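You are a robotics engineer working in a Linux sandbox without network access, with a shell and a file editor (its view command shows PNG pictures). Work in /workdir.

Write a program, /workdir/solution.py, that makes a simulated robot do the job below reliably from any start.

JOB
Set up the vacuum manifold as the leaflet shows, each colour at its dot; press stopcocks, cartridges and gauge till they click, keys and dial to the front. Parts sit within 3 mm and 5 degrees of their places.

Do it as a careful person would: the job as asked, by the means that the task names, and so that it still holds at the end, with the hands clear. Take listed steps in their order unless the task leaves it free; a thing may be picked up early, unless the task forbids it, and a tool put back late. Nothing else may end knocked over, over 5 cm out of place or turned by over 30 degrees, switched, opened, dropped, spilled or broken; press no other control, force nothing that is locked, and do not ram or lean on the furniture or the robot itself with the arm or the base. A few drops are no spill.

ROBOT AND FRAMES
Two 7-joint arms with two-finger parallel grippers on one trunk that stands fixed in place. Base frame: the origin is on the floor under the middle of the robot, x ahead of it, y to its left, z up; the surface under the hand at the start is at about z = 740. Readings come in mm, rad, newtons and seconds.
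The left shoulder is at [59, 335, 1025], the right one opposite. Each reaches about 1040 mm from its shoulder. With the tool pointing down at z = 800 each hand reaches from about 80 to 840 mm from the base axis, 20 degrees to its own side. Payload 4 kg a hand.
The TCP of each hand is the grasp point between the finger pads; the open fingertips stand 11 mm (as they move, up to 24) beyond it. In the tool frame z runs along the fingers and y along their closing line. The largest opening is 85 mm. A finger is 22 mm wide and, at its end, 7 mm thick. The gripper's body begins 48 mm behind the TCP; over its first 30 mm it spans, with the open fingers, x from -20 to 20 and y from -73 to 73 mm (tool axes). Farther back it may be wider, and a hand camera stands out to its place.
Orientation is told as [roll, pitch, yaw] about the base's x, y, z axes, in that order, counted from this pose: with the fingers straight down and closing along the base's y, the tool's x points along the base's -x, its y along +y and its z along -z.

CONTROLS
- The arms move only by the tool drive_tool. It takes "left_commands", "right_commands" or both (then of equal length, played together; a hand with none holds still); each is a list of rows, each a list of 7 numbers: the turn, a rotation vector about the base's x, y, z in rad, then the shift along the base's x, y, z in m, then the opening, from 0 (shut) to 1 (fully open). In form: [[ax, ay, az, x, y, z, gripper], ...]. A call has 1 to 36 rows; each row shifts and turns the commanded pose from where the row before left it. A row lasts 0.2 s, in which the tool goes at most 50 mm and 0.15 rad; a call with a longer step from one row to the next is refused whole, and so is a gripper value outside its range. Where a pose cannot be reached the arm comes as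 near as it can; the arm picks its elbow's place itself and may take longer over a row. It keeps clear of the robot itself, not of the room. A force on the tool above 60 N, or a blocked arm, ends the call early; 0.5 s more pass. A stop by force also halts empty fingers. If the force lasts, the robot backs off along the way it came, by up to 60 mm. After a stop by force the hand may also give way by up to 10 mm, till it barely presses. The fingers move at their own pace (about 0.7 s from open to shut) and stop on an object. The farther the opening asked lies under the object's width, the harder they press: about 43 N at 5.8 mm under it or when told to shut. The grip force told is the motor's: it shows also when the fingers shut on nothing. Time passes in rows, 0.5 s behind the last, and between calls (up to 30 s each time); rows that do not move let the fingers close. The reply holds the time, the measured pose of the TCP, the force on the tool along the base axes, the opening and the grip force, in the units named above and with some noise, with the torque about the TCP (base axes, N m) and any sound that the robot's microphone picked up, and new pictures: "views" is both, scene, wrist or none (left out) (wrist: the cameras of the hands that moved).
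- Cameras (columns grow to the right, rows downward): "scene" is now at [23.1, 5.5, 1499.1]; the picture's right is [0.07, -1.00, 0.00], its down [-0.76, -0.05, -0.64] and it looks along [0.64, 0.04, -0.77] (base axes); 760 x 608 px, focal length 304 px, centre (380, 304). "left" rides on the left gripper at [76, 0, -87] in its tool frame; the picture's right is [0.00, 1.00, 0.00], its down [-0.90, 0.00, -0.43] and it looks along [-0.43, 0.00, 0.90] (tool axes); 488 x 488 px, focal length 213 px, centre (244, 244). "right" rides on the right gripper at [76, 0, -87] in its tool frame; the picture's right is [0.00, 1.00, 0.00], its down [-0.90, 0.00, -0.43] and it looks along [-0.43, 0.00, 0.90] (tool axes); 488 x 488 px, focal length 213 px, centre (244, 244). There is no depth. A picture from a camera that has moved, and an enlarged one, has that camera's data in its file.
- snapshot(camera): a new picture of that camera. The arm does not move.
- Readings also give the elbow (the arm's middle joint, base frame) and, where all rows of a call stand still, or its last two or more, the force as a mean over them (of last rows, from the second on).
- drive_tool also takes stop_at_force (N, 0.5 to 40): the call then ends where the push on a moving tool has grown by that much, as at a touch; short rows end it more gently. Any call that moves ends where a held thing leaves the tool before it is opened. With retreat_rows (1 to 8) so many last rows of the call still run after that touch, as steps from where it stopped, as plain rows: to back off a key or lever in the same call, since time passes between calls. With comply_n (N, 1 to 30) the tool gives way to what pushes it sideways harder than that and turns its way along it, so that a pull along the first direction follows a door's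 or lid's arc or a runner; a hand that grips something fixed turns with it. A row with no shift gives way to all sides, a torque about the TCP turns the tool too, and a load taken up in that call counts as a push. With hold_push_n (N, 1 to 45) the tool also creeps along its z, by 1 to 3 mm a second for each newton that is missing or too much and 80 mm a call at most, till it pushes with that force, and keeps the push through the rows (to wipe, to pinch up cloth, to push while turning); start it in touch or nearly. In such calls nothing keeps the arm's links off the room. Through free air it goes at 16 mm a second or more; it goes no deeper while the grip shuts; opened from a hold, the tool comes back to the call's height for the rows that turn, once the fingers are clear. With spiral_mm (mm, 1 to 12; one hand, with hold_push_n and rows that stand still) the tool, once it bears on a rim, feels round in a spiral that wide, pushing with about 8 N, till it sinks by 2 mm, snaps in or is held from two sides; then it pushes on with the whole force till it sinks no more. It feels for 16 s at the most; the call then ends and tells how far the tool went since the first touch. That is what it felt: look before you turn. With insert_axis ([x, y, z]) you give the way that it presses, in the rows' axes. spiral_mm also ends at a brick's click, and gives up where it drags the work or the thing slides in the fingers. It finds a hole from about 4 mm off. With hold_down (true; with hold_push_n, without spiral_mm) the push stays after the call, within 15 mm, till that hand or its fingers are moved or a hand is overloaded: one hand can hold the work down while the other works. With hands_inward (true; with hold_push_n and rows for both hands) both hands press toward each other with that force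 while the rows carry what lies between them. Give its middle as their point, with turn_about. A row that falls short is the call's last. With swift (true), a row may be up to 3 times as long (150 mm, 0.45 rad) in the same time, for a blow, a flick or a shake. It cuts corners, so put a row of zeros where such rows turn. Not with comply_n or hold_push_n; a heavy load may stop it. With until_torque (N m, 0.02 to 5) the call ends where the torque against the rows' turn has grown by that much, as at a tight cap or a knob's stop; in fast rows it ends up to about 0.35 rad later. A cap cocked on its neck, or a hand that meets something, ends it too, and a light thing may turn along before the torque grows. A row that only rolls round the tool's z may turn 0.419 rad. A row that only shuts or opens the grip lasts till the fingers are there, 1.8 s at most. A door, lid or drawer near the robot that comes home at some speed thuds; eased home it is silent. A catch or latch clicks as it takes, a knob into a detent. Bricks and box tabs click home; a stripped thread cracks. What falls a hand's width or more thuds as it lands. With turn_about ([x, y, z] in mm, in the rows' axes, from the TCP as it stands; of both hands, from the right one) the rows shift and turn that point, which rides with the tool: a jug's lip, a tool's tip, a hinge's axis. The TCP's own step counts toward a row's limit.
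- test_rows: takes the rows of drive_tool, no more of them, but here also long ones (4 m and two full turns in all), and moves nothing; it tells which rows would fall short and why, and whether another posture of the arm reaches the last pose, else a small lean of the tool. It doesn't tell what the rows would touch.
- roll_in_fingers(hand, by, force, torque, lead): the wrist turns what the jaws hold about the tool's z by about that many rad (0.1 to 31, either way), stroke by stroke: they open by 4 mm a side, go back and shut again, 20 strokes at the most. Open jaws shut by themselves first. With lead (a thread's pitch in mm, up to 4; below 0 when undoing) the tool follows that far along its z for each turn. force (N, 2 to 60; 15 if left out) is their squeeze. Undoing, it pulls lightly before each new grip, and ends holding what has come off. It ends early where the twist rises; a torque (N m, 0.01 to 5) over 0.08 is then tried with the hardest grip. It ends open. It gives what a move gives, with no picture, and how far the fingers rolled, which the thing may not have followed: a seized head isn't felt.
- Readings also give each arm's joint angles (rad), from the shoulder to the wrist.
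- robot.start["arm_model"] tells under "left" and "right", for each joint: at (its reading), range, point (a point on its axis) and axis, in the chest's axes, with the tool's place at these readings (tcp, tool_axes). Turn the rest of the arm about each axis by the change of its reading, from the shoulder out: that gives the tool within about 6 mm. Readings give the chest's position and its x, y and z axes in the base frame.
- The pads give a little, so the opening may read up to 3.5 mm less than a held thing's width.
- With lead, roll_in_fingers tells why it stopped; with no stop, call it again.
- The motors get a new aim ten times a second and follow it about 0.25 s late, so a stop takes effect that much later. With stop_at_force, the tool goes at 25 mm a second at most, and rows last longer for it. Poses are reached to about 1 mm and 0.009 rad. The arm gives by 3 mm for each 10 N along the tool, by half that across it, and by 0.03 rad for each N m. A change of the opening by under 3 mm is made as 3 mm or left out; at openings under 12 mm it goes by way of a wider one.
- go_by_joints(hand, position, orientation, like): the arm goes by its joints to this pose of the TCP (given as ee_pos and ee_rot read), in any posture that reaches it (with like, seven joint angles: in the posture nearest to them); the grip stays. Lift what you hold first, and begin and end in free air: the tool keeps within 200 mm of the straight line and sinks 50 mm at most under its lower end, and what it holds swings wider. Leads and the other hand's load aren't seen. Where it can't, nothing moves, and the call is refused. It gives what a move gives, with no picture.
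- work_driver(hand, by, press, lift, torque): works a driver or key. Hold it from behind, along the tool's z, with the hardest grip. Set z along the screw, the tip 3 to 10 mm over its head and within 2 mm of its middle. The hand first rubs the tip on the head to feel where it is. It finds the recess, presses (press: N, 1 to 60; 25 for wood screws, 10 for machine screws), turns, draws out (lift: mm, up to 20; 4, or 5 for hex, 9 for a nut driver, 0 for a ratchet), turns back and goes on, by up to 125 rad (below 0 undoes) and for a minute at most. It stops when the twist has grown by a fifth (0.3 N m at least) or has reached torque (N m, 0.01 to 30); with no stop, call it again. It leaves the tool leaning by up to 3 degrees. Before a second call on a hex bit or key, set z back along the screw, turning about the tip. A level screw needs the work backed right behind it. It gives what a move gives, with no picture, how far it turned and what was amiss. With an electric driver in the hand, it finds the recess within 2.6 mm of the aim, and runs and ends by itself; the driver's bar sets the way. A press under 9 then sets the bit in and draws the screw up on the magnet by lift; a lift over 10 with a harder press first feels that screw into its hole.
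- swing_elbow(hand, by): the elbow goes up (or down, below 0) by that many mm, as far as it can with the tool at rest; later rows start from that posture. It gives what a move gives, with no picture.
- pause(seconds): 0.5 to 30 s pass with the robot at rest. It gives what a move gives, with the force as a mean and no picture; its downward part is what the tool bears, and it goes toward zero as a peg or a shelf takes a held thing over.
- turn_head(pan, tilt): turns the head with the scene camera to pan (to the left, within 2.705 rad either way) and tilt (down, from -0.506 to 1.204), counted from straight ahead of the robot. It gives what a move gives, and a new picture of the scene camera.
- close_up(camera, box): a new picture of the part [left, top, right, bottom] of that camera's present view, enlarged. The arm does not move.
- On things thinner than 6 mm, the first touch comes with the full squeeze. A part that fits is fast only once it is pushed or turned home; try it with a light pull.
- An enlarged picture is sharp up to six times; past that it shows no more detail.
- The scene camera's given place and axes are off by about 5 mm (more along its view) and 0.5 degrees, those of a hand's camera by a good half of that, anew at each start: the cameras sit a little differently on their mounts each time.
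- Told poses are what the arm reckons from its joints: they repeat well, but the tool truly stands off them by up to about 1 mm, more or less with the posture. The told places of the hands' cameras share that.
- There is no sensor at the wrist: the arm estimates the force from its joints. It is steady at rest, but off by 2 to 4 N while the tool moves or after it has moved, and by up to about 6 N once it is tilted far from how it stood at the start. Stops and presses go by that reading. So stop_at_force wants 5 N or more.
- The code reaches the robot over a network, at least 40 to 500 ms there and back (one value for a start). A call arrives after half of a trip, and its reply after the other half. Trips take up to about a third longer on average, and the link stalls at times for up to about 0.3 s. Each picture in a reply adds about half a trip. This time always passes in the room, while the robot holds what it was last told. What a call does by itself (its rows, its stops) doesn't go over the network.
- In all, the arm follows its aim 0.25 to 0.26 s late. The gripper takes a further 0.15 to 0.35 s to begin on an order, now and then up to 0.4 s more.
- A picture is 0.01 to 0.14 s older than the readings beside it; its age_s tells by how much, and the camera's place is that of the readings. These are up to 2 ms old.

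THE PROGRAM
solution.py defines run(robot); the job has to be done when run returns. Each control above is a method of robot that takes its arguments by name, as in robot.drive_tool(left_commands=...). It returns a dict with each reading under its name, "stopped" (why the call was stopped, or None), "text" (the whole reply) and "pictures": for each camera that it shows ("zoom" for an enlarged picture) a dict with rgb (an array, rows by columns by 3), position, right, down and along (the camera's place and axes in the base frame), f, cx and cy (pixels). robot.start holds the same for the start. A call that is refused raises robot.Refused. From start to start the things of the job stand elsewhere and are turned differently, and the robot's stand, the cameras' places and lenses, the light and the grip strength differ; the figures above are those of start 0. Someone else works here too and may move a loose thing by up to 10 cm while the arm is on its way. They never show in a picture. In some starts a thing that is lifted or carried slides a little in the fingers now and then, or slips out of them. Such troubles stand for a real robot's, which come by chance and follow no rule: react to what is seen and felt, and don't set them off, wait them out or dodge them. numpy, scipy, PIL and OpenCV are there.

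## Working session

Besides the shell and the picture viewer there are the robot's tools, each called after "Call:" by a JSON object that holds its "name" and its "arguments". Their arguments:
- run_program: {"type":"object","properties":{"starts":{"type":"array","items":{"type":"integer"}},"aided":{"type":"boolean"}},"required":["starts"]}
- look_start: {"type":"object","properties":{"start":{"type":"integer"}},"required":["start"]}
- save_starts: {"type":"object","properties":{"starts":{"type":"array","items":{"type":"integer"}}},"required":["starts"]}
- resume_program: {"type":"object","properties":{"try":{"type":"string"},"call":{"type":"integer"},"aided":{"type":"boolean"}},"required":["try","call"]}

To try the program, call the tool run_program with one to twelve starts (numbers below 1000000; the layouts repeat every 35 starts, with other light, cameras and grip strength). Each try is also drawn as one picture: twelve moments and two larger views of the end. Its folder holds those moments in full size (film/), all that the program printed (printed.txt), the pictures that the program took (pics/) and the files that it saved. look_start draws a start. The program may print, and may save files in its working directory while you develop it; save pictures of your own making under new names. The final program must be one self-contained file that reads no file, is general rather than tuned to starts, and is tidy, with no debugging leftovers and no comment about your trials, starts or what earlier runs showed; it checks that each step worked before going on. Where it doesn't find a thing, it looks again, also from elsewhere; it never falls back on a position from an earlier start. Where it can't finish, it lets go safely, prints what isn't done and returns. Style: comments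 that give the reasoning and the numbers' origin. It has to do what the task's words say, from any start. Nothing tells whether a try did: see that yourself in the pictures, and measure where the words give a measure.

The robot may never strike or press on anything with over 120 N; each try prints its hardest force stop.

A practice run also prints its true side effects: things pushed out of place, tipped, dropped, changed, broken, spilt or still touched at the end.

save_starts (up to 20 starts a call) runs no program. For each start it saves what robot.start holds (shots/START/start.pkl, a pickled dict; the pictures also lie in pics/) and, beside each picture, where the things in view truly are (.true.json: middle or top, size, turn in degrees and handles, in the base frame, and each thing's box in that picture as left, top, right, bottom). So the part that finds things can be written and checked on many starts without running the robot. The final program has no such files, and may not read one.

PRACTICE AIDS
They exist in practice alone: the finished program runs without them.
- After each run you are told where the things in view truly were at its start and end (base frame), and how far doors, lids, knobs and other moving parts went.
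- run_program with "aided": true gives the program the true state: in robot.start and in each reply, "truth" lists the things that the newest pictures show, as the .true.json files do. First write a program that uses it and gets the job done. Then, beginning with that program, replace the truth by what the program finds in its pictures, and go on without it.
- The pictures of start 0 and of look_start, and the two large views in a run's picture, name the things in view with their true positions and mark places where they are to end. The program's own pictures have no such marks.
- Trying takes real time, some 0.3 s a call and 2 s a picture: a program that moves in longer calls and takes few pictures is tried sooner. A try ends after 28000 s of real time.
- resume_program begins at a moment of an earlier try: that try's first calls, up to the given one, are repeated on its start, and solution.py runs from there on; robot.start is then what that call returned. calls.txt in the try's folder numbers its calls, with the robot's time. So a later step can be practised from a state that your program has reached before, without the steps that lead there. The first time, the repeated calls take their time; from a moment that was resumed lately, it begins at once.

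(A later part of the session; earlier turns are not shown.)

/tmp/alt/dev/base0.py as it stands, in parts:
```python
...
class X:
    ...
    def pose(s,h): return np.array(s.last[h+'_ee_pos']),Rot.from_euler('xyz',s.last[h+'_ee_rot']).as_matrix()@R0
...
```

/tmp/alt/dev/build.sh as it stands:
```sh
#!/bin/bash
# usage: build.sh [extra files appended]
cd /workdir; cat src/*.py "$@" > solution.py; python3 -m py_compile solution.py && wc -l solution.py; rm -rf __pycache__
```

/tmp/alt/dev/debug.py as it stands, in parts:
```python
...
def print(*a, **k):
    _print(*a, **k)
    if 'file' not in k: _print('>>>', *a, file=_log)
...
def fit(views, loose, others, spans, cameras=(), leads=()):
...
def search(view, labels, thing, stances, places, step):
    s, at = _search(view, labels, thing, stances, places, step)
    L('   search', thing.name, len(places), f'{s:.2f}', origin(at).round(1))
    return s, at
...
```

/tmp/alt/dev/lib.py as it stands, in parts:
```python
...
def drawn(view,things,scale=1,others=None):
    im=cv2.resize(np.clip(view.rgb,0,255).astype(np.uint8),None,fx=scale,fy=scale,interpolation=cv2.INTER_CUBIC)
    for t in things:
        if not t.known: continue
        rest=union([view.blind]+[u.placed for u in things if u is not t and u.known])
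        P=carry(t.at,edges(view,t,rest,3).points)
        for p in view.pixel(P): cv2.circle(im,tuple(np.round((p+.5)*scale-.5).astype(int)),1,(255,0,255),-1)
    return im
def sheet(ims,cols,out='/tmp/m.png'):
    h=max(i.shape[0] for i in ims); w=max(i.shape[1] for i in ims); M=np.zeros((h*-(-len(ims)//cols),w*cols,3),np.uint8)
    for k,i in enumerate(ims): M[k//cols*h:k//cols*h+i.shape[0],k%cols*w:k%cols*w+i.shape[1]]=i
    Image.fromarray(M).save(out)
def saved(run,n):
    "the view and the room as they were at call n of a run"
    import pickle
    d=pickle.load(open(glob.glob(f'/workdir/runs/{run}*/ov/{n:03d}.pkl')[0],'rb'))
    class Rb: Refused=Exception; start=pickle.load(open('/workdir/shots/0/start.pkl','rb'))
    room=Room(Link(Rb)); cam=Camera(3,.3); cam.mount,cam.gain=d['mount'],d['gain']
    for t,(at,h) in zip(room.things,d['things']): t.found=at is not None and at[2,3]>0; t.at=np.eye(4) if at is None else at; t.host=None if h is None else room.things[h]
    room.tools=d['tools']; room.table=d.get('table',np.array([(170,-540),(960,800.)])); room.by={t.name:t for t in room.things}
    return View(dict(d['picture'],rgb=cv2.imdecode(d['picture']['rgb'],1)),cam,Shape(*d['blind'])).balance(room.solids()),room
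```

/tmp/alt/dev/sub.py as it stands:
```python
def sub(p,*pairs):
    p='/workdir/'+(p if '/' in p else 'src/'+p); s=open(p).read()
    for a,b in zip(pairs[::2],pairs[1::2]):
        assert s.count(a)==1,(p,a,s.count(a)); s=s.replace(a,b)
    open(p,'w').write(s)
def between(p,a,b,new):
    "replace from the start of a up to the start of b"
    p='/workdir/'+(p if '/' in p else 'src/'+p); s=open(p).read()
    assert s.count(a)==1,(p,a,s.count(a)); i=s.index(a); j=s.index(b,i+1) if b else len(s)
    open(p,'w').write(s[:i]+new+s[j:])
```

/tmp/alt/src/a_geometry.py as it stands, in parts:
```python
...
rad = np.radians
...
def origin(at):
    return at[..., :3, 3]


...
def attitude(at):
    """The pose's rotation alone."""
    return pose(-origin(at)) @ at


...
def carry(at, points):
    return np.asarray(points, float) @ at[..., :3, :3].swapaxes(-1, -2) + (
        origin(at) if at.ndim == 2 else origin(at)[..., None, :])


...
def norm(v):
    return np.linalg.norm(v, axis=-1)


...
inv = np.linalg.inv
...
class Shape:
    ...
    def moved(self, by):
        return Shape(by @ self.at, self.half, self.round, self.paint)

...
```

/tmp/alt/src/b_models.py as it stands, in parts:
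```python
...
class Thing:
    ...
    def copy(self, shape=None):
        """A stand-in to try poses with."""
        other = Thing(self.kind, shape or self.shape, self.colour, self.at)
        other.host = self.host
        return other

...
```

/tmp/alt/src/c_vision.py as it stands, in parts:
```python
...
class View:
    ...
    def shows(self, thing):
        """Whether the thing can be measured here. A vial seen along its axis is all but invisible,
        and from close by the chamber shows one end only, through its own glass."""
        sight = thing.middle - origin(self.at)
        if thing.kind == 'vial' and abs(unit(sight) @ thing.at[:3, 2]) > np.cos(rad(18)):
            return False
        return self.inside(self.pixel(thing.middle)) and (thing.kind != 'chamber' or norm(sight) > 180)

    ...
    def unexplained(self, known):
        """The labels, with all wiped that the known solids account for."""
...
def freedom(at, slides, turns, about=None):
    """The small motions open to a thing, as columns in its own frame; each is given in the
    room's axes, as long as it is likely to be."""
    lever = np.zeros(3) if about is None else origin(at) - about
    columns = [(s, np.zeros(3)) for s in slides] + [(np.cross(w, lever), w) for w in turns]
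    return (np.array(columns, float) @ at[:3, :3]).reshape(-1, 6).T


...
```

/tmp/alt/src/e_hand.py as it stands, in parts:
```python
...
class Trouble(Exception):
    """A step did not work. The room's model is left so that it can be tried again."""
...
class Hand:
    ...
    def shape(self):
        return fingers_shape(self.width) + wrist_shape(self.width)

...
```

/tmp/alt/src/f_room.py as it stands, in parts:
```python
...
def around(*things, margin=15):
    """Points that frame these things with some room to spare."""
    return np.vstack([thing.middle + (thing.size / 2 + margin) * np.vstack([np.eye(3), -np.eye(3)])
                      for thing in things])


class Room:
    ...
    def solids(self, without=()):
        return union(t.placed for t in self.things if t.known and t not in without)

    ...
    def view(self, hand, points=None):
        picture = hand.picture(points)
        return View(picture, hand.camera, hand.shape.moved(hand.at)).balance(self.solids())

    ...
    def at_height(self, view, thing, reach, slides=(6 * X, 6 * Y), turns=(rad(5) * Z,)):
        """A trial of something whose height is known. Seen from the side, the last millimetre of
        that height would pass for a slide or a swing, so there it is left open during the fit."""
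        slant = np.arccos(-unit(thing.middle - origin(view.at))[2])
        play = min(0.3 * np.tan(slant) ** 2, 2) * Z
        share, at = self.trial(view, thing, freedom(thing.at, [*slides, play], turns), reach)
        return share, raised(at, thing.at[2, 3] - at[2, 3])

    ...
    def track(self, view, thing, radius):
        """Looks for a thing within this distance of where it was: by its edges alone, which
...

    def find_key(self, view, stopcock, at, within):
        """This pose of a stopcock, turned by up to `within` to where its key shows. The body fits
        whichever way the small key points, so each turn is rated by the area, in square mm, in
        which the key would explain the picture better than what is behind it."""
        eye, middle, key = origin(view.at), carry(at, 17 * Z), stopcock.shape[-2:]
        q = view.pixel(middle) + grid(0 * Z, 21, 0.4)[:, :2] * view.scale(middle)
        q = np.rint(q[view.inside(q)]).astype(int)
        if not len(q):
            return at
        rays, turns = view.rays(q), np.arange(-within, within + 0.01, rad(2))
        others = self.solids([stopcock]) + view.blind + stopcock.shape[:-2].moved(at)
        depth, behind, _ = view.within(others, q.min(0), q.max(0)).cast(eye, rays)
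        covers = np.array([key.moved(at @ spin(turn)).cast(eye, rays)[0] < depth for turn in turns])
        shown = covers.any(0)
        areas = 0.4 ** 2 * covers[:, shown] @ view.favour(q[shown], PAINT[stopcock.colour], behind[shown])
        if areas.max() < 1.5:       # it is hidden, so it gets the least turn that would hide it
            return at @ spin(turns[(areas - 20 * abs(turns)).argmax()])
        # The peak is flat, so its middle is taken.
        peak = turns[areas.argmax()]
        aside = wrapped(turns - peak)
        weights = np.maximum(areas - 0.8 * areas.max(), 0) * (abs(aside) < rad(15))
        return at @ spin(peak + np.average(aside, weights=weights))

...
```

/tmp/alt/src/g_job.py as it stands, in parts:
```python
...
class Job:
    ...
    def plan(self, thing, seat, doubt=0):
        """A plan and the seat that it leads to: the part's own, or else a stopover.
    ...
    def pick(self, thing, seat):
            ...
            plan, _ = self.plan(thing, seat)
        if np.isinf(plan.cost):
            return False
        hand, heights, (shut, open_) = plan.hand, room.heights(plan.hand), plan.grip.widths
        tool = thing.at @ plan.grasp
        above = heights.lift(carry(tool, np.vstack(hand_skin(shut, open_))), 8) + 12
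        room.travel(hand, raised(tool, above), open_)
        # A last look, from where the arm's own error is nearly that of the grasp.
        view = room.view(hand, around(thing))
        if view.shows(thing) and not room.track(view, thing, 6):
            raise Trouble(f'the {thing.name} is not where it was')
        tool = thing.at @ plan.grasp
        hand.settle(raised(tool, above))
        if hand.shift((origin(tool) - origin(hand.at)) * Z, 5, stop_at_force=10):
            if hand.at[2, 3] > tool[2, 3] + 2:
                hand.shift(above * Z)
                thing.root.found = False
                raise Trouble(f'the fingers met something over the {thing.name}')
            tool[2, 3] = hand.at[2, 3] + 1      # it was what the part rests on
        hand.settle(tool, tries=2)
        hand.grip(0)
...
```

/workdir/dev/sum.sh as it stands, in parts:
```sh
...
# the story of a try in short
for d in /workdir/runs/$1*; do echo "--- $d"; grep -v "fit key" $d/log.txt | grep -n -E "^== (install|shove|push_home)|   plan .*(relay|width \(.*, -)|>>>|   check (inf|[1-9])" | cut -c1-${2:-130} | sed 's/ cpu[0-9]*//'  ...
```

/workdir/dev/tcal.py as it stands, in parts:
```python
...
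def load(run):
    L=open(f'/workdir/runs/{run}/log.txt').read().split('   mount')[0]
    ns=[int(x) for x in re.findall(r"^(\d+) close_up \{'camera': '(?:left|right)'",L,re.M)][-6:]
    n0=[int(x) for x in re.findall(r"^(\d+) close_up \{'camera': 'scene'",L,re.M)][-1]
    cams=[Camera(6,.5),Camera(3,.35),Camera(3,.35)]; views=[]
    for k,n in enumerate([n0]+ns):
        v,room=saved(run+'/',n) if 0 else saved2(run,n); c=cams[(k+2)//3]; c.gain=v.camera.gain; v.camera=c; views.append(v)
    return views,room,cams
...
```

```bash
cd /workdir && sed -n 1,54p src/d_plan.py; sed -n 126,251p src/d_plan.py
```

```text
# ------------------------------------------------------------------ planning

DOWN = spin(np.pi, Y)                       # the tool with its fingers down, closing along y
UPPER_ARM, FOREARM, WRIST_TO_TCP = 421, 314, 310        # from the robot's arm model
LENS = (76.3, 0, -86.7)                     # the hand's camera in the tool's frame


def wrist_of(tools):
    return origin(tools) - WRIST_TO_TCP * tools[..., :3, 2]


def posture(shoulder, tools):
    """For an arm with its elbow up: the wrist as seen from the shoulder, and the last three
    joints' roll (0 with the hand bent downward), bend and twist (0 with the camera outward)."""
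    wrist = wrist_of(tools) - shoulder
    stretch, way = norm(wrist)[..., None], unit(wrist)
    cosine = np.clip((FOREARM ** 2 + stretch ** 2 - UPPER_ARM ** 2) / (2 * FOREARM * stretch), -1, 1)
    forearm = way * cosine - unit(Z - way * way[..., 2:]) * np.sqrt(1 - cosine ** 2)
    x, y, z = (dot(forearm, tools[..., :3, i]) for i in range(3))
    aside, fingers = unit(np.cross(Z, way)), tools[..., :3, 2]
    roll = np.arctan2(dot(fingers, aside), dot(fingers, np.cross(aside, forearm)))
    return wrist, roll, np.arccos(np.clip(z, -1, 1)), np.arctan2(y, x)


def strain(shoulder, tools):
    """A cost that is 0 in easy postures and infinite past the limits of fine control: an arm
    all but straight, a wrist over the shoulder, near the trunk or about to flip over, a joint at
    its end."""
    wrist, roll, bend, twist = posture(shoulder, tools)
    excess = np.maximum(0, [(value - easy) / (limit - easy) for value, easy, limit in (
        (norm(wrist), 640, 715), (norm(wrist[..., :2]), 400, 320), (wrist[..., 0], 280, 180),
        (abs(roll), 1.1, 1.5), (bend, 0.7, 0.45), (bend, 1.6, 1.9), (abs(twist), rad(90), rad(145)),
        (tilt(tools @ DOWN), 0, rad(61)))])
    return np.where(excess.max(0) > 1, np.inf, 2 * (excess ** 2).sum(0))


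def between(shoulder, start, end):
    """Poses on a way that swings the wrist round the shoulder, and that turns the last joint
    the way it can go, which need not be the shorter one."""
    ends = np.array([start, end])
    wrist, _, _, twist = posture(shoulder, ends)
    bearing = np.arctan2(wrist[:, 1], wrist[:, 0])
    local = spin(-bearing) @ attitude(ends)
    lean = unit(np.cross(-Z, local[:, :3, 2])) * tilt(local @ DOWN)[:, None]
    yaw = heading(pose(turn=-lean) @ local)
    values = np.c_[bearing, norm(wrist[:, :2]), origin(ends)[:, 2], twist + wrapped(yaw - twist), lean]
    count = 2 + int(max(norm(origin(end) - origin(start)) / 35, abs(np.diff(values[:, 3]))[0] / 0.1,
                        norm(rotvec(inv(start) @ end)) / 0.1))
    bearing, radius, height, yaw, *lean = np.linspace(*values, count).T
    turns = spin(bearing) @ pose(turn=np.transpose(lean)) @ spin(yaw) @ spin(np.pi, X)
    spots = (shoulder + radius[:, None] * spin(bearing)[:, :3, 0] + WRIST_TO_TCP * turns[:, :3, 2])
    return pose(np.c_[spots[:, :2], height]) @ turns


def level_frame(kind, at):
    """A fallen part's frame turned so that x runs to its top and y is level; for the gauge, as
    level as a pair of its sides can be."""
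    roll = np.arctan2(-at[2, 1], -at[2, 0])
    return spin(np.round(roll / rad(90)) * rad(90) if kind == 'gauge' else roll) @ spin(rad(-90), Y)


def lying_grips(length, radius, corners, middles, widths):
    """Grips in a level frame; the fingertips end 2 mm over what the part lies on, or else 3.5.
    A hand can't lean by more than 60 degrees, so one that is to stand a part up slants by about
    45 and holds it with a corner of the pads. Upright fingers can only move it to a better place:
    by its sides or, next to a wall, by its two ends."""
    slants = rad([-52.5, -45, -37.5, 37.5, 45, 52.5])
    ways = ([(x, 0, widths, ACROSS, slants, i / 2) for i, x in enumerate(corners)]
            + [(x, 0, own or widths, ACROSS, rad([0]), i) for i, (x, own) in enumerate(middles)]
            + [(length / 2, y, (length, length + 8), ALONG, rad([0]), 2 + abs(y) / 7) for y in (0, -7, 7)])
    return [Grip((x, y, gap - radius), widths, bearings, cost + gap - 2, leans, 0.01, False)
            for x, y, widths, bearings, leans, cost in ways for gap in (2, 3.5)]


BY_TIP = (-4.5, (5.8, 14))
LYING = {'vial': lying_grips(52, 9, (40, 46), ((26, None), (5, None), (47, None)), (18, 26)),
         'stopcock': lying_grips(31.9, 6.8, (28.5, 30, 31.5), ((17, None), (37, None), BY_TIP), (13.6, 21)),
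         'cartridge': lying_grips(62, 9, (36, 26), ((30, None), (8, None), (62, (20.8, 28))), (15, 27)),
         'gauge': lying_grips(65.6, 8, (43.6,), ((43.6, None),), (44, 52)),
         'gauge on its rim': lying_grips(65.6, 12, (43.6,), ((43.6, None),), (16, 24))}


def grasps(thing, at):
    """The ways to take a part that stands or lies at this pose."""
    if tilt(at) < rad(30) or not thing.small:
        return upright_grasps(thing.kind)
    frame = level_frame(thing.kind, at)
    on_rim = thing.kind == 'gauge' and abs(frame[1, 1]) > 0.5
    tools, grips, costs = spread(LYING['gauge on its rim' if on_rim else thing.kind])
    tools = frame @ tools
    if thing.kind == 'stopcock':        # the fingers have to come down past the key
        key = (thing.shape[-2:].skin(2) - np.arange(0, 30, 2)[:, None, None] * at[2, :3]).reshape(-1, 3)
        for i, (tool, grip) in enumerate(zip(tools, grips)):
            if union(map(fingers_shape, grip.widths)).moved(tool).distance(key).min() < 0.8:
                costs[i] = np.inf
    return Options(tools, grips, costs + poor_sight(thing.kind, tools))


@lru_cache
def hand_skin(*widths):
    """Points on the fingers and on the rest of the hand, at all these openings."""
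    return (np.vstack([fingers_shape(width).skin(4) for width in widths]),
            wrist_shape(max(widths)).skin(13))


class Heights:
    """Maps of how high things stand, each grown sideways by a margin. A hand that is above them
    can also come and go straight down and up."""

    MARGINS = (2, 4, 8, 15, 25)
    CORNER, SIZE = np.array([100, -700]), np.array([1100, 1600])

    def __init__(self, shape, leaflet, table):
        # Till the leaflet has been seen, the hands keep to the near half of the table.
        fence = leaflet.at if leaflet.seen else pose((*table.mean(0), TABLE_Z), rad(-90) * Z)
        self.to_leaflet, self.side = inv(fence), table[0, 1]
        self.maps = {m: np.full(self.SIZE[::-1], TABLE_Z, np.float32) for m in self.MARGINS}
        # A solid whose top slopes is drawn in terraces: each reaches out to the next corners down.
        terraces = []
        for corners in shape.corners():
            tops = np.unique(corners[:, 2].round())[::-1]
            for top, below in zip(tops, tops[1:] if len(tops) > 1 else tops):
                terraces.append((min(top + 0.5, corners[:, 2].max()), corners[corners[:, 2] > below - 0.6]))
        for top, corners in sorted(terraces, key=lambda terrace: terrace[0]):
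            hull = cv2.convexHull(np.rint((corners[:, :2] - self.CORNER) * 16).astype(np.int32))
            for margin, heights in self.maps.items():
                cv2.fillConvexPoly(heights, hull, top, shift=4)
                cv2.polylines(heights, [hull], True, top, 2 * margin - 1, shift=4)

    def ground(self, points, margin=2):
        cell = np.clip(np.rint(points[..., :2] - self.CORNER), 0, self.SIZE - 1).astype(int)
        return self.maps[margin][cell[..., 1], cell[..., 0]]

    def lift(self, points, margin):
        """How far these points have to rise to be above everything."""
        # The leaflet's slope is carried on sideways, 80 mm farther back, to fence off the wall
        # and what stands along it.
        x, y, _ = np.moveaxis(carry(self.to_leaflet, points), -1, 0)
        slope = TABLE_Z + (y + margin + 5 - 80 * (abs(x) > 216 + margin)) / np.tan(LEAFLET_LEAN)
        return (np.maximum(self.ground(points, margin), slope) - points[..., 2]).max(-1)

    def crowding(self, tool, widths):
        """A cost for how close the hand comes to other things while it shuts or opens."""
        fingers, wrist = (carry(tool, skin) for skin in hand_skin(*widths))
        # A second wall stands just past the table's right edge. And on its way the hand can't climb
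        # over something as tall as the other arm, so it needs more room beside that.
        if wrist[:, 1].min() < self.side or self.lift(wrist, 25) > 150:
            return np.inf
        for near, far, cost in zip(self.MARGINS, self.MARGINS[1:], (np.inf, 3, 1.2, 0.4)):
            if self.lift(fingers, near) > -1.2 or self.lift(wrist, far) > -5:
                return cost
        return 0


Plan = namedtuple('Plan', 'cost hand grasp grip goal')


def best_plan(hand, heights, start, goals, options, penalty=0):
    """The cheapest grasp and goal to take a part from `start` (None if it is in the hand).
    Crowding is slow to work out, so it is added in the order of the other costs."""
    tools, grips, costs = options
    total = costs + strain(hand.shoulder, goals[:, None] @ tools) + np.reshape(penalty, (-1, 1))
    if start is not None:
        total += strain(hand.shoulder, start @ tools)
    best, known = Plan(np.inf, hand, None, None, None), {}
    for g, t in zip(*np.unravel_index(np.argsort(total, axis=None), total.shape)):
        cost = total[g, t]
        if cost >= best.cost:
            break
        for at in (start, goals[g]):
            if at is not None and cost < best.cost:
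                tool = at @ tools[t]
                key = (tool.round(2) + 0.0).tobytes(), grips[t].widths
                if key not in known:
                    known[key] = heights.crowding(tool, grips[t].widths)
                cost += known[key]
        if cost < best.cost:
            best = Plan(cost, hand, tools[t], grips[t], g)
    return best
```

```bash
cd /workdir && sed -i 's/lying_grips(31.9,/lying_grips(32.5,/; s/lying_grips(62, 9/lying_grips(62.5, 9/; s/lying_grips(52, 9/lying_grips(52.3, 9/' src/d_plan.py && awk 'length>110 {print FILENAME": "FNR}' src/*.py; sed -n 399,522p runs/044_start7/log.txt | grep -E "close_up|fit chamber|>>>|stopped|== enter" | sed 's/ q \[[^]]*\]//; s/ cpu[0-9]*//' | cut -c1-140
```

```text
   fit chamber q0.88 d [-0.9 -2.6  0. ] [ 0.   0.  -0.3] at [545.6 381.2 740. ] -61.6 | err [-0.4  0.2  0. ] yaw 0 tilt 0/0
191 close_up {'camera': 'left', 'box': [28, 74, 410, 456]}
198 close_up {'camera': 'left', 'box': [0, 0, 488, 488]}
201 close_up {'camera': 'left', 'box': [0, 0, 488, 488]}
203 t425 l drive 24 [  0.    0.  -78.6] at [497.6, 85.1, 842.2] F [0.8, -0.6, -4.4] w 58.1 44.5 stopped in row 13 (left hand): the force on 
205 close_up {'camera': 'left', 'box': [0, 0, 488, 488]}
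207 close_up {'camera': 'left', 'box': [0, 0, 488, 488]}
210 t434 l drive 24 [  0.    0.  -79.6] at [502.2, 94.2, 840.2] F [1.0, -0.2, -3.9] w 58.1 44.4 stopped in row 13 (left hand): the force on 
212 close_up {'camera': 'left', 'box': [0, 0, 488, 488]}
214 close_up {'camera': 'left', 'box': [0, 0, 488, 488]}
215 t442 l drive 24 [  0.    0.  -78.6] at [497.1, 84.5, 839.9] F [0.2, -0.6, -2.5] w 58.1 44.4 stopped in row 13 (left hand): the force on 
217 close_up {'camera': 'left', 'box': [0, 0, 488, 488]}
>>> the chamber does not meet the rim of its place
219 close_up {'camera': 'left', 'box': [0, 0, 488, 488]}
220 t450 l drive 24 [  0.    0.  -78.9] at [497.3, 84.4, 839.6] F [-0.5, 0.3, -2.5] w 58.1 44.1 stopped in row 14 (left hand): the force on 
222 close_up {'camera': 'left', 'box': [0, 0, 488, 488]}
== enter left
224 t454 l drive 12 [  0.   0. -22.] at [499.5, 89.2, 839.3] F [-0.2, -1.1, -2.1] w 58.1 44.0 stopped in row 6 (left hand): the force on the
229 t474 l drive 11 [  0.    0.  -18.5] at [498.3, 100.8, 837.2] F [-1.5, -2.9, -2.1] w 58.1 43.9 stopped in row 6 (left hand): the force on
>>> the chamber does not go in
234 close_up {'camera': 'left', 'box': [0, 0, 488, 488]}
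   fit chamber q0.22 d [ 7.  -5.1  0. ] [ 0.   0.  -0.2] at [555.9 234.8 740. ] -45.2 | err [ 56.9 -57.2   0. ] yaw -0 tilt 0/0
   fit chamber q0.24 d [  8. -10.   0.] [ 0.   0.  -3.4] at [553.8 236.9 740. ] -45.4 | err [ 54.8 -55.1   0. ] yaw -0 tilt 0/0
   fit chamber q0.22 d [1.7 1.2 0. ] [ 0.  0. -0.] at [550.6 241.1 740. ] -45.0 | err [ 51.6 -50.9   0. ] yaw -0 tilt 0/0
   fit chamber q0.26 d [5.3 5.6 0. ] [ 0.   0.  -4.5] at [542.2 249.5 740. ] -45.0 | err [ 43.2 -42.5   0. ] yaw 0 tilt 0/0
>>> moved: chamber
```

```bash
cd /workdir && sed -n 392,412p runs/044_start7/log.txt | sed 's/ q \[[^]]*\]//; s/ cpu[0-9]*//' | cut -c1-140; grep -n "def shows" -A12 src/c_vision.py; cat > /tmp/v.py <<'E'
import sys; sys.path.insert(0,'/workdir/dev')
from lib import *
ims=[]
for n in (191,198,205):
    v,room=saved('044_start7',n); t=room.chamber
    print(v.shows(t), origin(t.at))
    ims.append(drawn(v,[t],1))
sheet(ims,3)
E
python3 /tmp/v.py
```

```text
184 t395 r drive 6 [ 2.2 -6.8 -8.4] at [517.9, 31.5, 846.3] F [-2.5, -1.2, -0.5] w 27.0 0.1
185 close_up {'camera': 'right', 'box': [90, 107, 252, 269]}
   fit base q0.65 d [ 0.2 -0.6 -0.1] [ 0.   0.  -0.1] at [499.8  90.5 739.9] 150.8 | err [1.  0.4 0.5] yaw -0 tilt 0/0
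   search base 21 0.37 [497.6  90.1 740. ]
   fit base q0.66 d [ 2.   0.6 -0.1] [0.  0.  1.3] at [499.6  90.7 739.9] 150.6 | err [0.8 0.6 0.4] yaw -0 tilt 0/0
   fit green vial q0.91 d [ 0.6 -0.2  0.6] [0.  0.1 0. ] at [517.8  80.6 761.6] -14.4 | err [0.8 0.6 0.6] yaw 0 tilt 0/0
   check 0.23
== install chamber
== pick chamber
== plan chamber
   plan left cost 0.0 width (58, 66) spot (0, 0, 45) lean 0 direct
186 t399 r drive 13 [ -80.  -340.5  140.9] at [437.3, -309.5, 988.0] F [-0.2, -1.7, -0.1] w 27.0 0.1
187 t400 r drive 3 [-17.9 -21.   12.8] at [419.5, -330.1, 1000.0] F [-0.6, 0.2, -1.5] w 27.0 0.1
188 t405 l drive 21 [ 216.8 -176.2  -84.4] at [596.6, 383.7, 913.9] F [-0.9, 0.3, -0.7] w 66.5 0.0
189 snapshot {'camera': 'left'}
   fit chamber q0.88 d [-0.9 -2.6  0. ] [ 0.   0.  -0.3] at [545.6 381.2 740. ] -61.6 | err [-0.4  0.2  0. ] yaw 0 tilt 0/0
== plan chamber
   plan left cost 0.0 width (58, 66) spot (0, 0, 45) lean 0 direct
190 t407 l drive 7 [-51.   -2.5 -72.5] at [545.1, 380.6, 841.5] F [0.4, 0.0, 0.7] w 66.5 0.1
191 close_up {'camera': 'left', 'box': [28, 74, 410, 456]}
192 t409 l drive 1 [0.4 0.6 0. ] at [546.3, 382.1, 842.1] F [-1.0, -0.6, 0.4] w 66.5 0.0
81:    def shows(self, thing):
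82-        """Whether the thing can be measured here. A vial seen along its axis is all but invisible,
83-        and from close by the chamber shows one end only, through its own glass."""
84-        sight = thing.middle - origin(self.at)
85-        if thing.kind == 'vial' and abs(unit(sight) @ thing.at[:3, 2]) > np.cos(rad(18)):
86-            return False
87-        return self.inside(self.pixel(thing.middle)) and (thing.kind != 'chamber' or norm(sight) > 180)
88-
89-    def scale(self, point):
90-        """Pixels per mm at this point."""
91-        return self.focal / max((point - origin(self.at)) @ self.at[:3, 2], 1)
92-
93-    def within(self, shape, low, high):
False [545.56 381.17 740.  ]
False [544.79 380.74 740.  ]
False [497.48  84.67 782.8 ]
```

View /tmp/m.png

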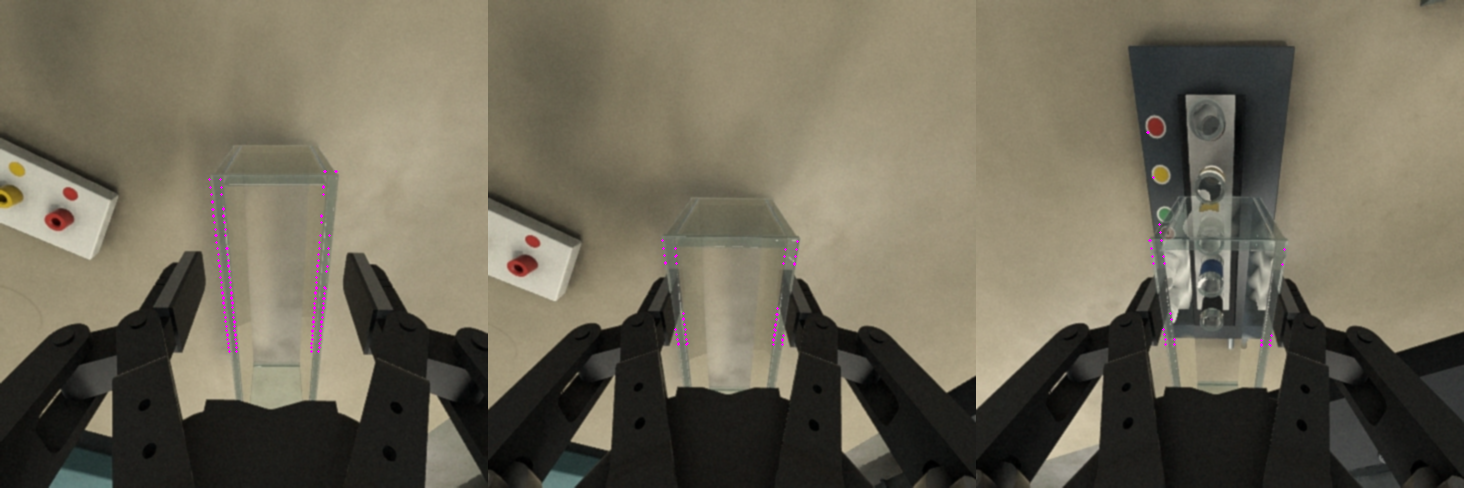

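```bash
cd /workdir && cat > /tmp/ch.py <<'E'
import sys,re; sys.path.insert(0,'/workdir/dev')
from lib import *
for f in sorted(glob.glob('/workdir/runs/04[345]_start*/log.txt')):
    run=f.split('/')[3]
    if len(glob.glob(f'/workdir/runs/{run}*'))>1 and 0: continue
    T=open(f).read().split('== install chamber')[1].split('== approach')[0]
    n=int(re.findall(r'^(\d+) close_up',T,re.M)[-2])
    import pickle
    _g=glob.glob; glob.glob=lambda p:_g(p.replace(run+'*',run))
    v,room=saved(run,n); glob.glob=_g
    t=room.chamber; home=t.at; out=[]
    labels=v.unexplained(room.solids([t]))
    places=carry(home,np.arange(-100,101,4)[:,None]*X)
    s,at=search(v,labels,t,[attitude(home)],places,4)
    for dx in (0,20,-20,60,-60):
        t.at=home@pose(dx*X); q,a=room.at_height(v,t,6); out.append(f'{q:.2f}/{origin(inv(home)@a)[0]:.0f}')
    print(run,n,f'{norm(t.middle-origin(v.at)):.0f} search {s:.2f} {origin(inv(home)@at)[0]:.0f}',*out)
E
python3 /tmp/ch.py
```

```text
043_start12 170 150 search 0.34 -9 0.93/0 0.41/19 0.53/-32 0.34/51 0.53/-70
043_start13 170 207 search 0.29 76 0.96/-6 0.49/21 0.41/-19 0.53/72 0.33/-59
043_start14 182 203 search 0.29 -3 0.85/-0 0.73/20 0.48/-19 0.71/65 0.41/-54
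043_start15 176 211 search 0.37 -0 0.96/-0 0.48/21 0.42/-19 0.77/72 0.33/-59
043_start16 176 153 search 0.27 -7 0.94/-0 0.42/19 0.49/-21 0.34/52 0.53/-72
043_start18 173 206 search 0.31 0 0.92/0 0.74/18 0.45/-24 0.73/67 0.35/-58
043_start19 183 208 search 0.35 3 0.96/-0 0.50/21 0.40/-19 0.55/71 0.31/-59
044_start17 181 207 search 0.21 19 0.81/-0 0.47/20 0.49/-26 0.50/69 0.39/-60
044_start36 173 211 search 0.30 -0 0.96/0 0.50/21 0.46/-23 0.74/67 0.34/-57
044_start37 179 207 search 0.25 1 0.72/1 0.50/26 0.36/-19 0.50/73 0.30/-64
044_start38 183 153 search 0.23 -9 0.70/4 0.44/19 0.50/-34 0.34/55 0.68/-67
044_start4 193 205 search 0.27 9 0.86/-0 0.55/33 0.50/-24 0.64/68 0.33/-59
044_start43 177 151 search 0.29 1 0.91/-1 0.41/19 0.50/-21 0.34/52 0.53/-73
044_start45 190 200 search 0.23 87 0.72/2 0.52/31 0.35/-19 0.54/71 0.25/-52
044_start49 179 207 search 0.31 3 0.86/0 0.75/18 0.46/-25 0.74/67 0.33/-59
044_start7 191 208 search 0.31 -71 0.33/0 0.36/20 0.29/-20 0.31/72 0.33/-59
044_start9 180 200 search 0.26 40 0.61/-4 0.57/21 0.47/-19 0.68/66 0.44/-55
045_start35 178 212 search 0.23 45 0.55/-5 0.51/21 0.44/-23 0.64/64 0.35/-55
045_start39 189 207 search 0.29 47 0.86/-0 0.55/21 0.50/-25 0.64/65 0.42/-52
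045_start40 189 210 search 0.29 -2 0.88/-0 0.73/16 0.46/-21 0.66/67 0.33/-59
045_start41 169 202 search 0.33 -1 0.85/0 0.74/21 0.49/-18 0.74/67 0.35/-57
045_start42 178 205 search 0.29 36 0.99/-5 0.55/21 0.49/-23 0.63/65 0.33/-59
045_start43 179 150 search 0.29 -4 0.94/2 0.41/19 0.50/-21 0.34/52 0.55/-69
045_start44 181 207 search 0.26 33 0.59/-4 0.55/21 0.48/-23 0.67/66 0.34/-55
045_start45 180 200 search 0.24 86 0.70/1 0.55/31 0.36/-19 0.54/70 0.24/-59
045_start46 177 153 search 0.24 -33 0.60/5 0.46/19 0.71/-20 0.33/59 0.73/-65
045_start7 191 207 search 0.25 13 0.96/-4 0.51/21 0.40/-19 0.68/65 0.35/-61
```

```bash
cd /workdir && cat > /tmp/ch2.py <<'E'
import sys,re; sys.path.insert(0,'/workdir/dev')
from lib import *
for f in sorted(glob.glob('/workdir/runs/04[345]_start*/log.txt')):
    run=f.split('/')[3]
    T=open(f).read().split('== install chamber')[1].split('== approach')[0]
    out=[]
    for n in map(int,re.findall(r'^(\d+) close_up',T,re.M)[-2:]):
        _g=glob.glob; glob.glob=lambda p:_g(p.replace(run+'*',run))
        v,room=saved(run,n); glob.glob=_g
        t=room.chamber; home=t.at; out.append('|')
        ends=t.copy(t.shape[1::2]); 
        for dx in (0,10,-10,25,-25,60,-60):
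            ends.at=home@pose(dx*X)
            rest=room.solids([t])+t.shape[0::2].moved(ends.at)
            q=fit([v],{ends:freedom(ends.at,[2*home[:3,0],home[:3,1]],[rad(.1)*Z])},room.solids([t]),(6,4,3))[ends]
            out.append(f'{q*100:2.0f}'+(f'/{origin(inv(home)@ends.at)[0]:.0f}' if dx==0 else ''))
    print(run,*out)
E
python3 /tmp/ch2.py; grep -h -A3 "== install chamber" runs/045_start3*/log.txt | head -3; grep -o "ft_torque.\{0,40\}" runs/044_start7/calls.txt | head -2; head -c 600 runs/044_start7/calls.txt
```

```text
043_start12 | 61/0 32 43 18 26  0  0 | 54/1 18 15  0 18  0  0
043_start13 | 92/-6 40 91 26 16  5  3 | 23/-1 19 14 19 10  9  3
043_start14 | 83/-0 15 23 22 17 16  0 | 53/-0  8  1 10  0  8  0
043_start15 | 55/-0 30 26 13 18  4  0 | 48/-0 12  6 12  0  6  0
043_start16 | 61/-0 24 29 11 14  4 12 | 49/1 12 19  0 31  5 10
043_start18 | 57/0 10 23 12 18  0  0 | 43/0  3  0  4  0  0  0
043_start19 | 72/-0 42 74  9 11  4  1 | 21/-1 25 25 12 15  6  0
044_start17 | 65/-1  5  5 24  4  3  0 | 61/0 15 16  0  4  6  0
044_start36 | 75/0 24 24 12 18  5  0 | 69/-0 10  3 37  0 10 10
044_start37 | 59/0 19 24 10 11  9  3 | 59/0 23 10 17 10 11  3
044_start38 | 53/0 64 36 18 17  0  2 | 58/-0  5  5  0  5  0  2
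044_start4 | 81/-0 24 21  9 18  4  3 | 62/-0 14  5 33  0  6  3
044_start43 | 71/-1 81 71 14  7  0  4 | 49/-1 36 18 13 14  0  7
044_start45 | 37/2 44 14 15  8  8  0 | 66/-2 39 24 16  8 22  4
044_start49 | 59/0 13 23 19  2  3  0 | 61/0  7  3 29  0  5  0
044_start7 |  7/-1 10  8  8 17  4 11 |  6/0 11  0 13  0  8 12
044_start9 | 64/-0 30 20 16 16  7  0 | 69/-0 12  3 12  0  9  0
045_start35 | 77/-0 31 18 20 15 15  4 | 66/0  5  1 28  0  0  2
045_start39 | 85/-0 27 20 11 15 16  0 | 70/-0 10  0 37  0  9  0
045_start40 | 62/-1 21 21 11 16  5  0 | 47/-0  9  0 36  0  9  3
045_start41 | 69/0 24 12 31 17  4  0 | 56/-0 10  1  8  0  1  0
045_start42 | 52/-0 36 12 12 18  6  0 | 72/1 12  0 15  3  9  0
045_start43 | 90/2 90 70 17 26  0  5 | 54/-0 26 19 11 27  1 12
045_start44 | 74/-0 29 19  9 18  6  4 | 61/-0 14  4 35  0  8  3
045_start45 | 37/1 39 16  5  8  8  1 | 51/-2 46 66 24 10  7  4
045_start46 | 85/0 11 20 18 12  0 30 | 57/0  0 13  0  9  0  8
045_start7 | 50/-1 34 13 11 17  4  2 | 70/-1 12  3 40  0 11  4
== install chamber cpu56
== pick chamber cpu56
== plan chamber cpu56
1 1.3 s drive_tool
2 9.3 s go_by_joints
3 10.2 s drive_tool
4 18.0 s go_by_joints
5 22.2 s drive_tool
6 23.6 s drive_tool
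7 24.4 s drive_tool
8 25.6 s turn_head
9 26.0 s close_up
10 26.2 s close_up
11 26.4 s close_up
12 26.6 s close_up
13 26.8 s close_up
14 27.0 s close_up
15 51.1 s drive_tool
16 53.4 s drive_tool
17 53.6 s close_up
18 58.0 s drive_tool
19 58.2 s close_up
20 62.6 s drive_tool
21 62.7 s close_up
22 67.3 s drive_tool
23 71.4 s drive_tool
24 71.5 s close_up
25 75.3 s drive_tool
26 76.8 s drive_tool
27 76.9 s close_up
28 80.7 s drive_tool
29 81.9 s drive_tool
30 82.0 s close_up
31
```

```bash
cd /workdir && python3 - <<'E'
exec(open('/workdir/dev/sub.py').read())
sub('g_job.py', """        view = room.view(hand, around(thing))
        if view.shows(thing) and not room.track(view, thing, 6):
            raise Trouble(f'the {thing.name} is not where it was')
        tool = thing.at @ plan.grasp
""", """        if not room.confirm(room.view(hand, around(thing)), thing):
            raise Trouble(f'the {thing.name} is not where it was')
        tool = thing.at @ plan.grasp
""")
sub('f_room.py', """    def find_key(self, view""", """    def confirm(self, view, thing):
        \"\"\"Tells from close by whether a thing is still in its place, and measures it if that can
        be done. Only the chamber's end walls tell whether it has been pushed lengthwise; about
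        0.6 of their edges show where they are, and up to 0.25 seem to where they are not.\"\"\"
        if thing is self.chamber:
            ends = thing.copy(thing.shape[1::2])
            loose = freedom(ends.at, [2 * ends.at[:3, 0], ends.at[:3, 1]], [])
            return fit([view], {ends: loose}, self.solids([thing]), (6, 4, 3))[ends] > 0.28
        return not view.shows(thing) or self.track(view, thing, 6)

    def find_key(self, view""")
E
cat > /tmp/ch3.py <<'E'
import sys,re; sys.path.insert(0,'/workdir/dev')
from lib import *
for f in sorted(glob.glob('/workdir/runs/04[0-5]_start*/log.txt')):
    run=f.split('/')[3]
    try:
        T=open(f).read().split('== install chamber')[1].split('== approach')[0]
        n=int(re.findall(r'^(\d+) close_up',T,re.M)[-2])
    except IndexError: continue
    _g=glob.glob; glob.glob=lambda p:_g(p.replace(run+'*',run))
    try: v,room=saved(run,n)
    except Exception: continue
    finally: glob.glob=_g
    print(run[1:3]+run[9:],int(room.confirm(v,room.chamber)),end='; ')
E
python3 /tmp/ch3.py; dev/build.sh dev/debug.py; rm -rf /tmp/src_046; cp -r src /tmp/src_046; df -h /workdir | tail -1; du -sh runs
```

```text
403 1; 404 1; 407 1; 408 1; 4110 1; 412 1; 413 1; 414 1; 415 1; 416 1; 420 1; 421 1; 4211 1; 4212 1; 425 1; 426 1; 4312 1; 4313 1; 4314 1; 4315 1; 4316 1; 4318 1; 4319 1; 4417 1; 4436 1; 4437 1; 4438 1; 444 1; 4443 1; 4445 1; 4449 1; 447 0; 449 1; 4535 1; 4539 1; 4540 1; 4541 1; 4542 1; 4543 1; 4544 1; 4545 1; 4546 1; 457 1; 2294 solution.py
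/dev/vda        252G  6.4G   75G   8% /
4.8G	runs
```

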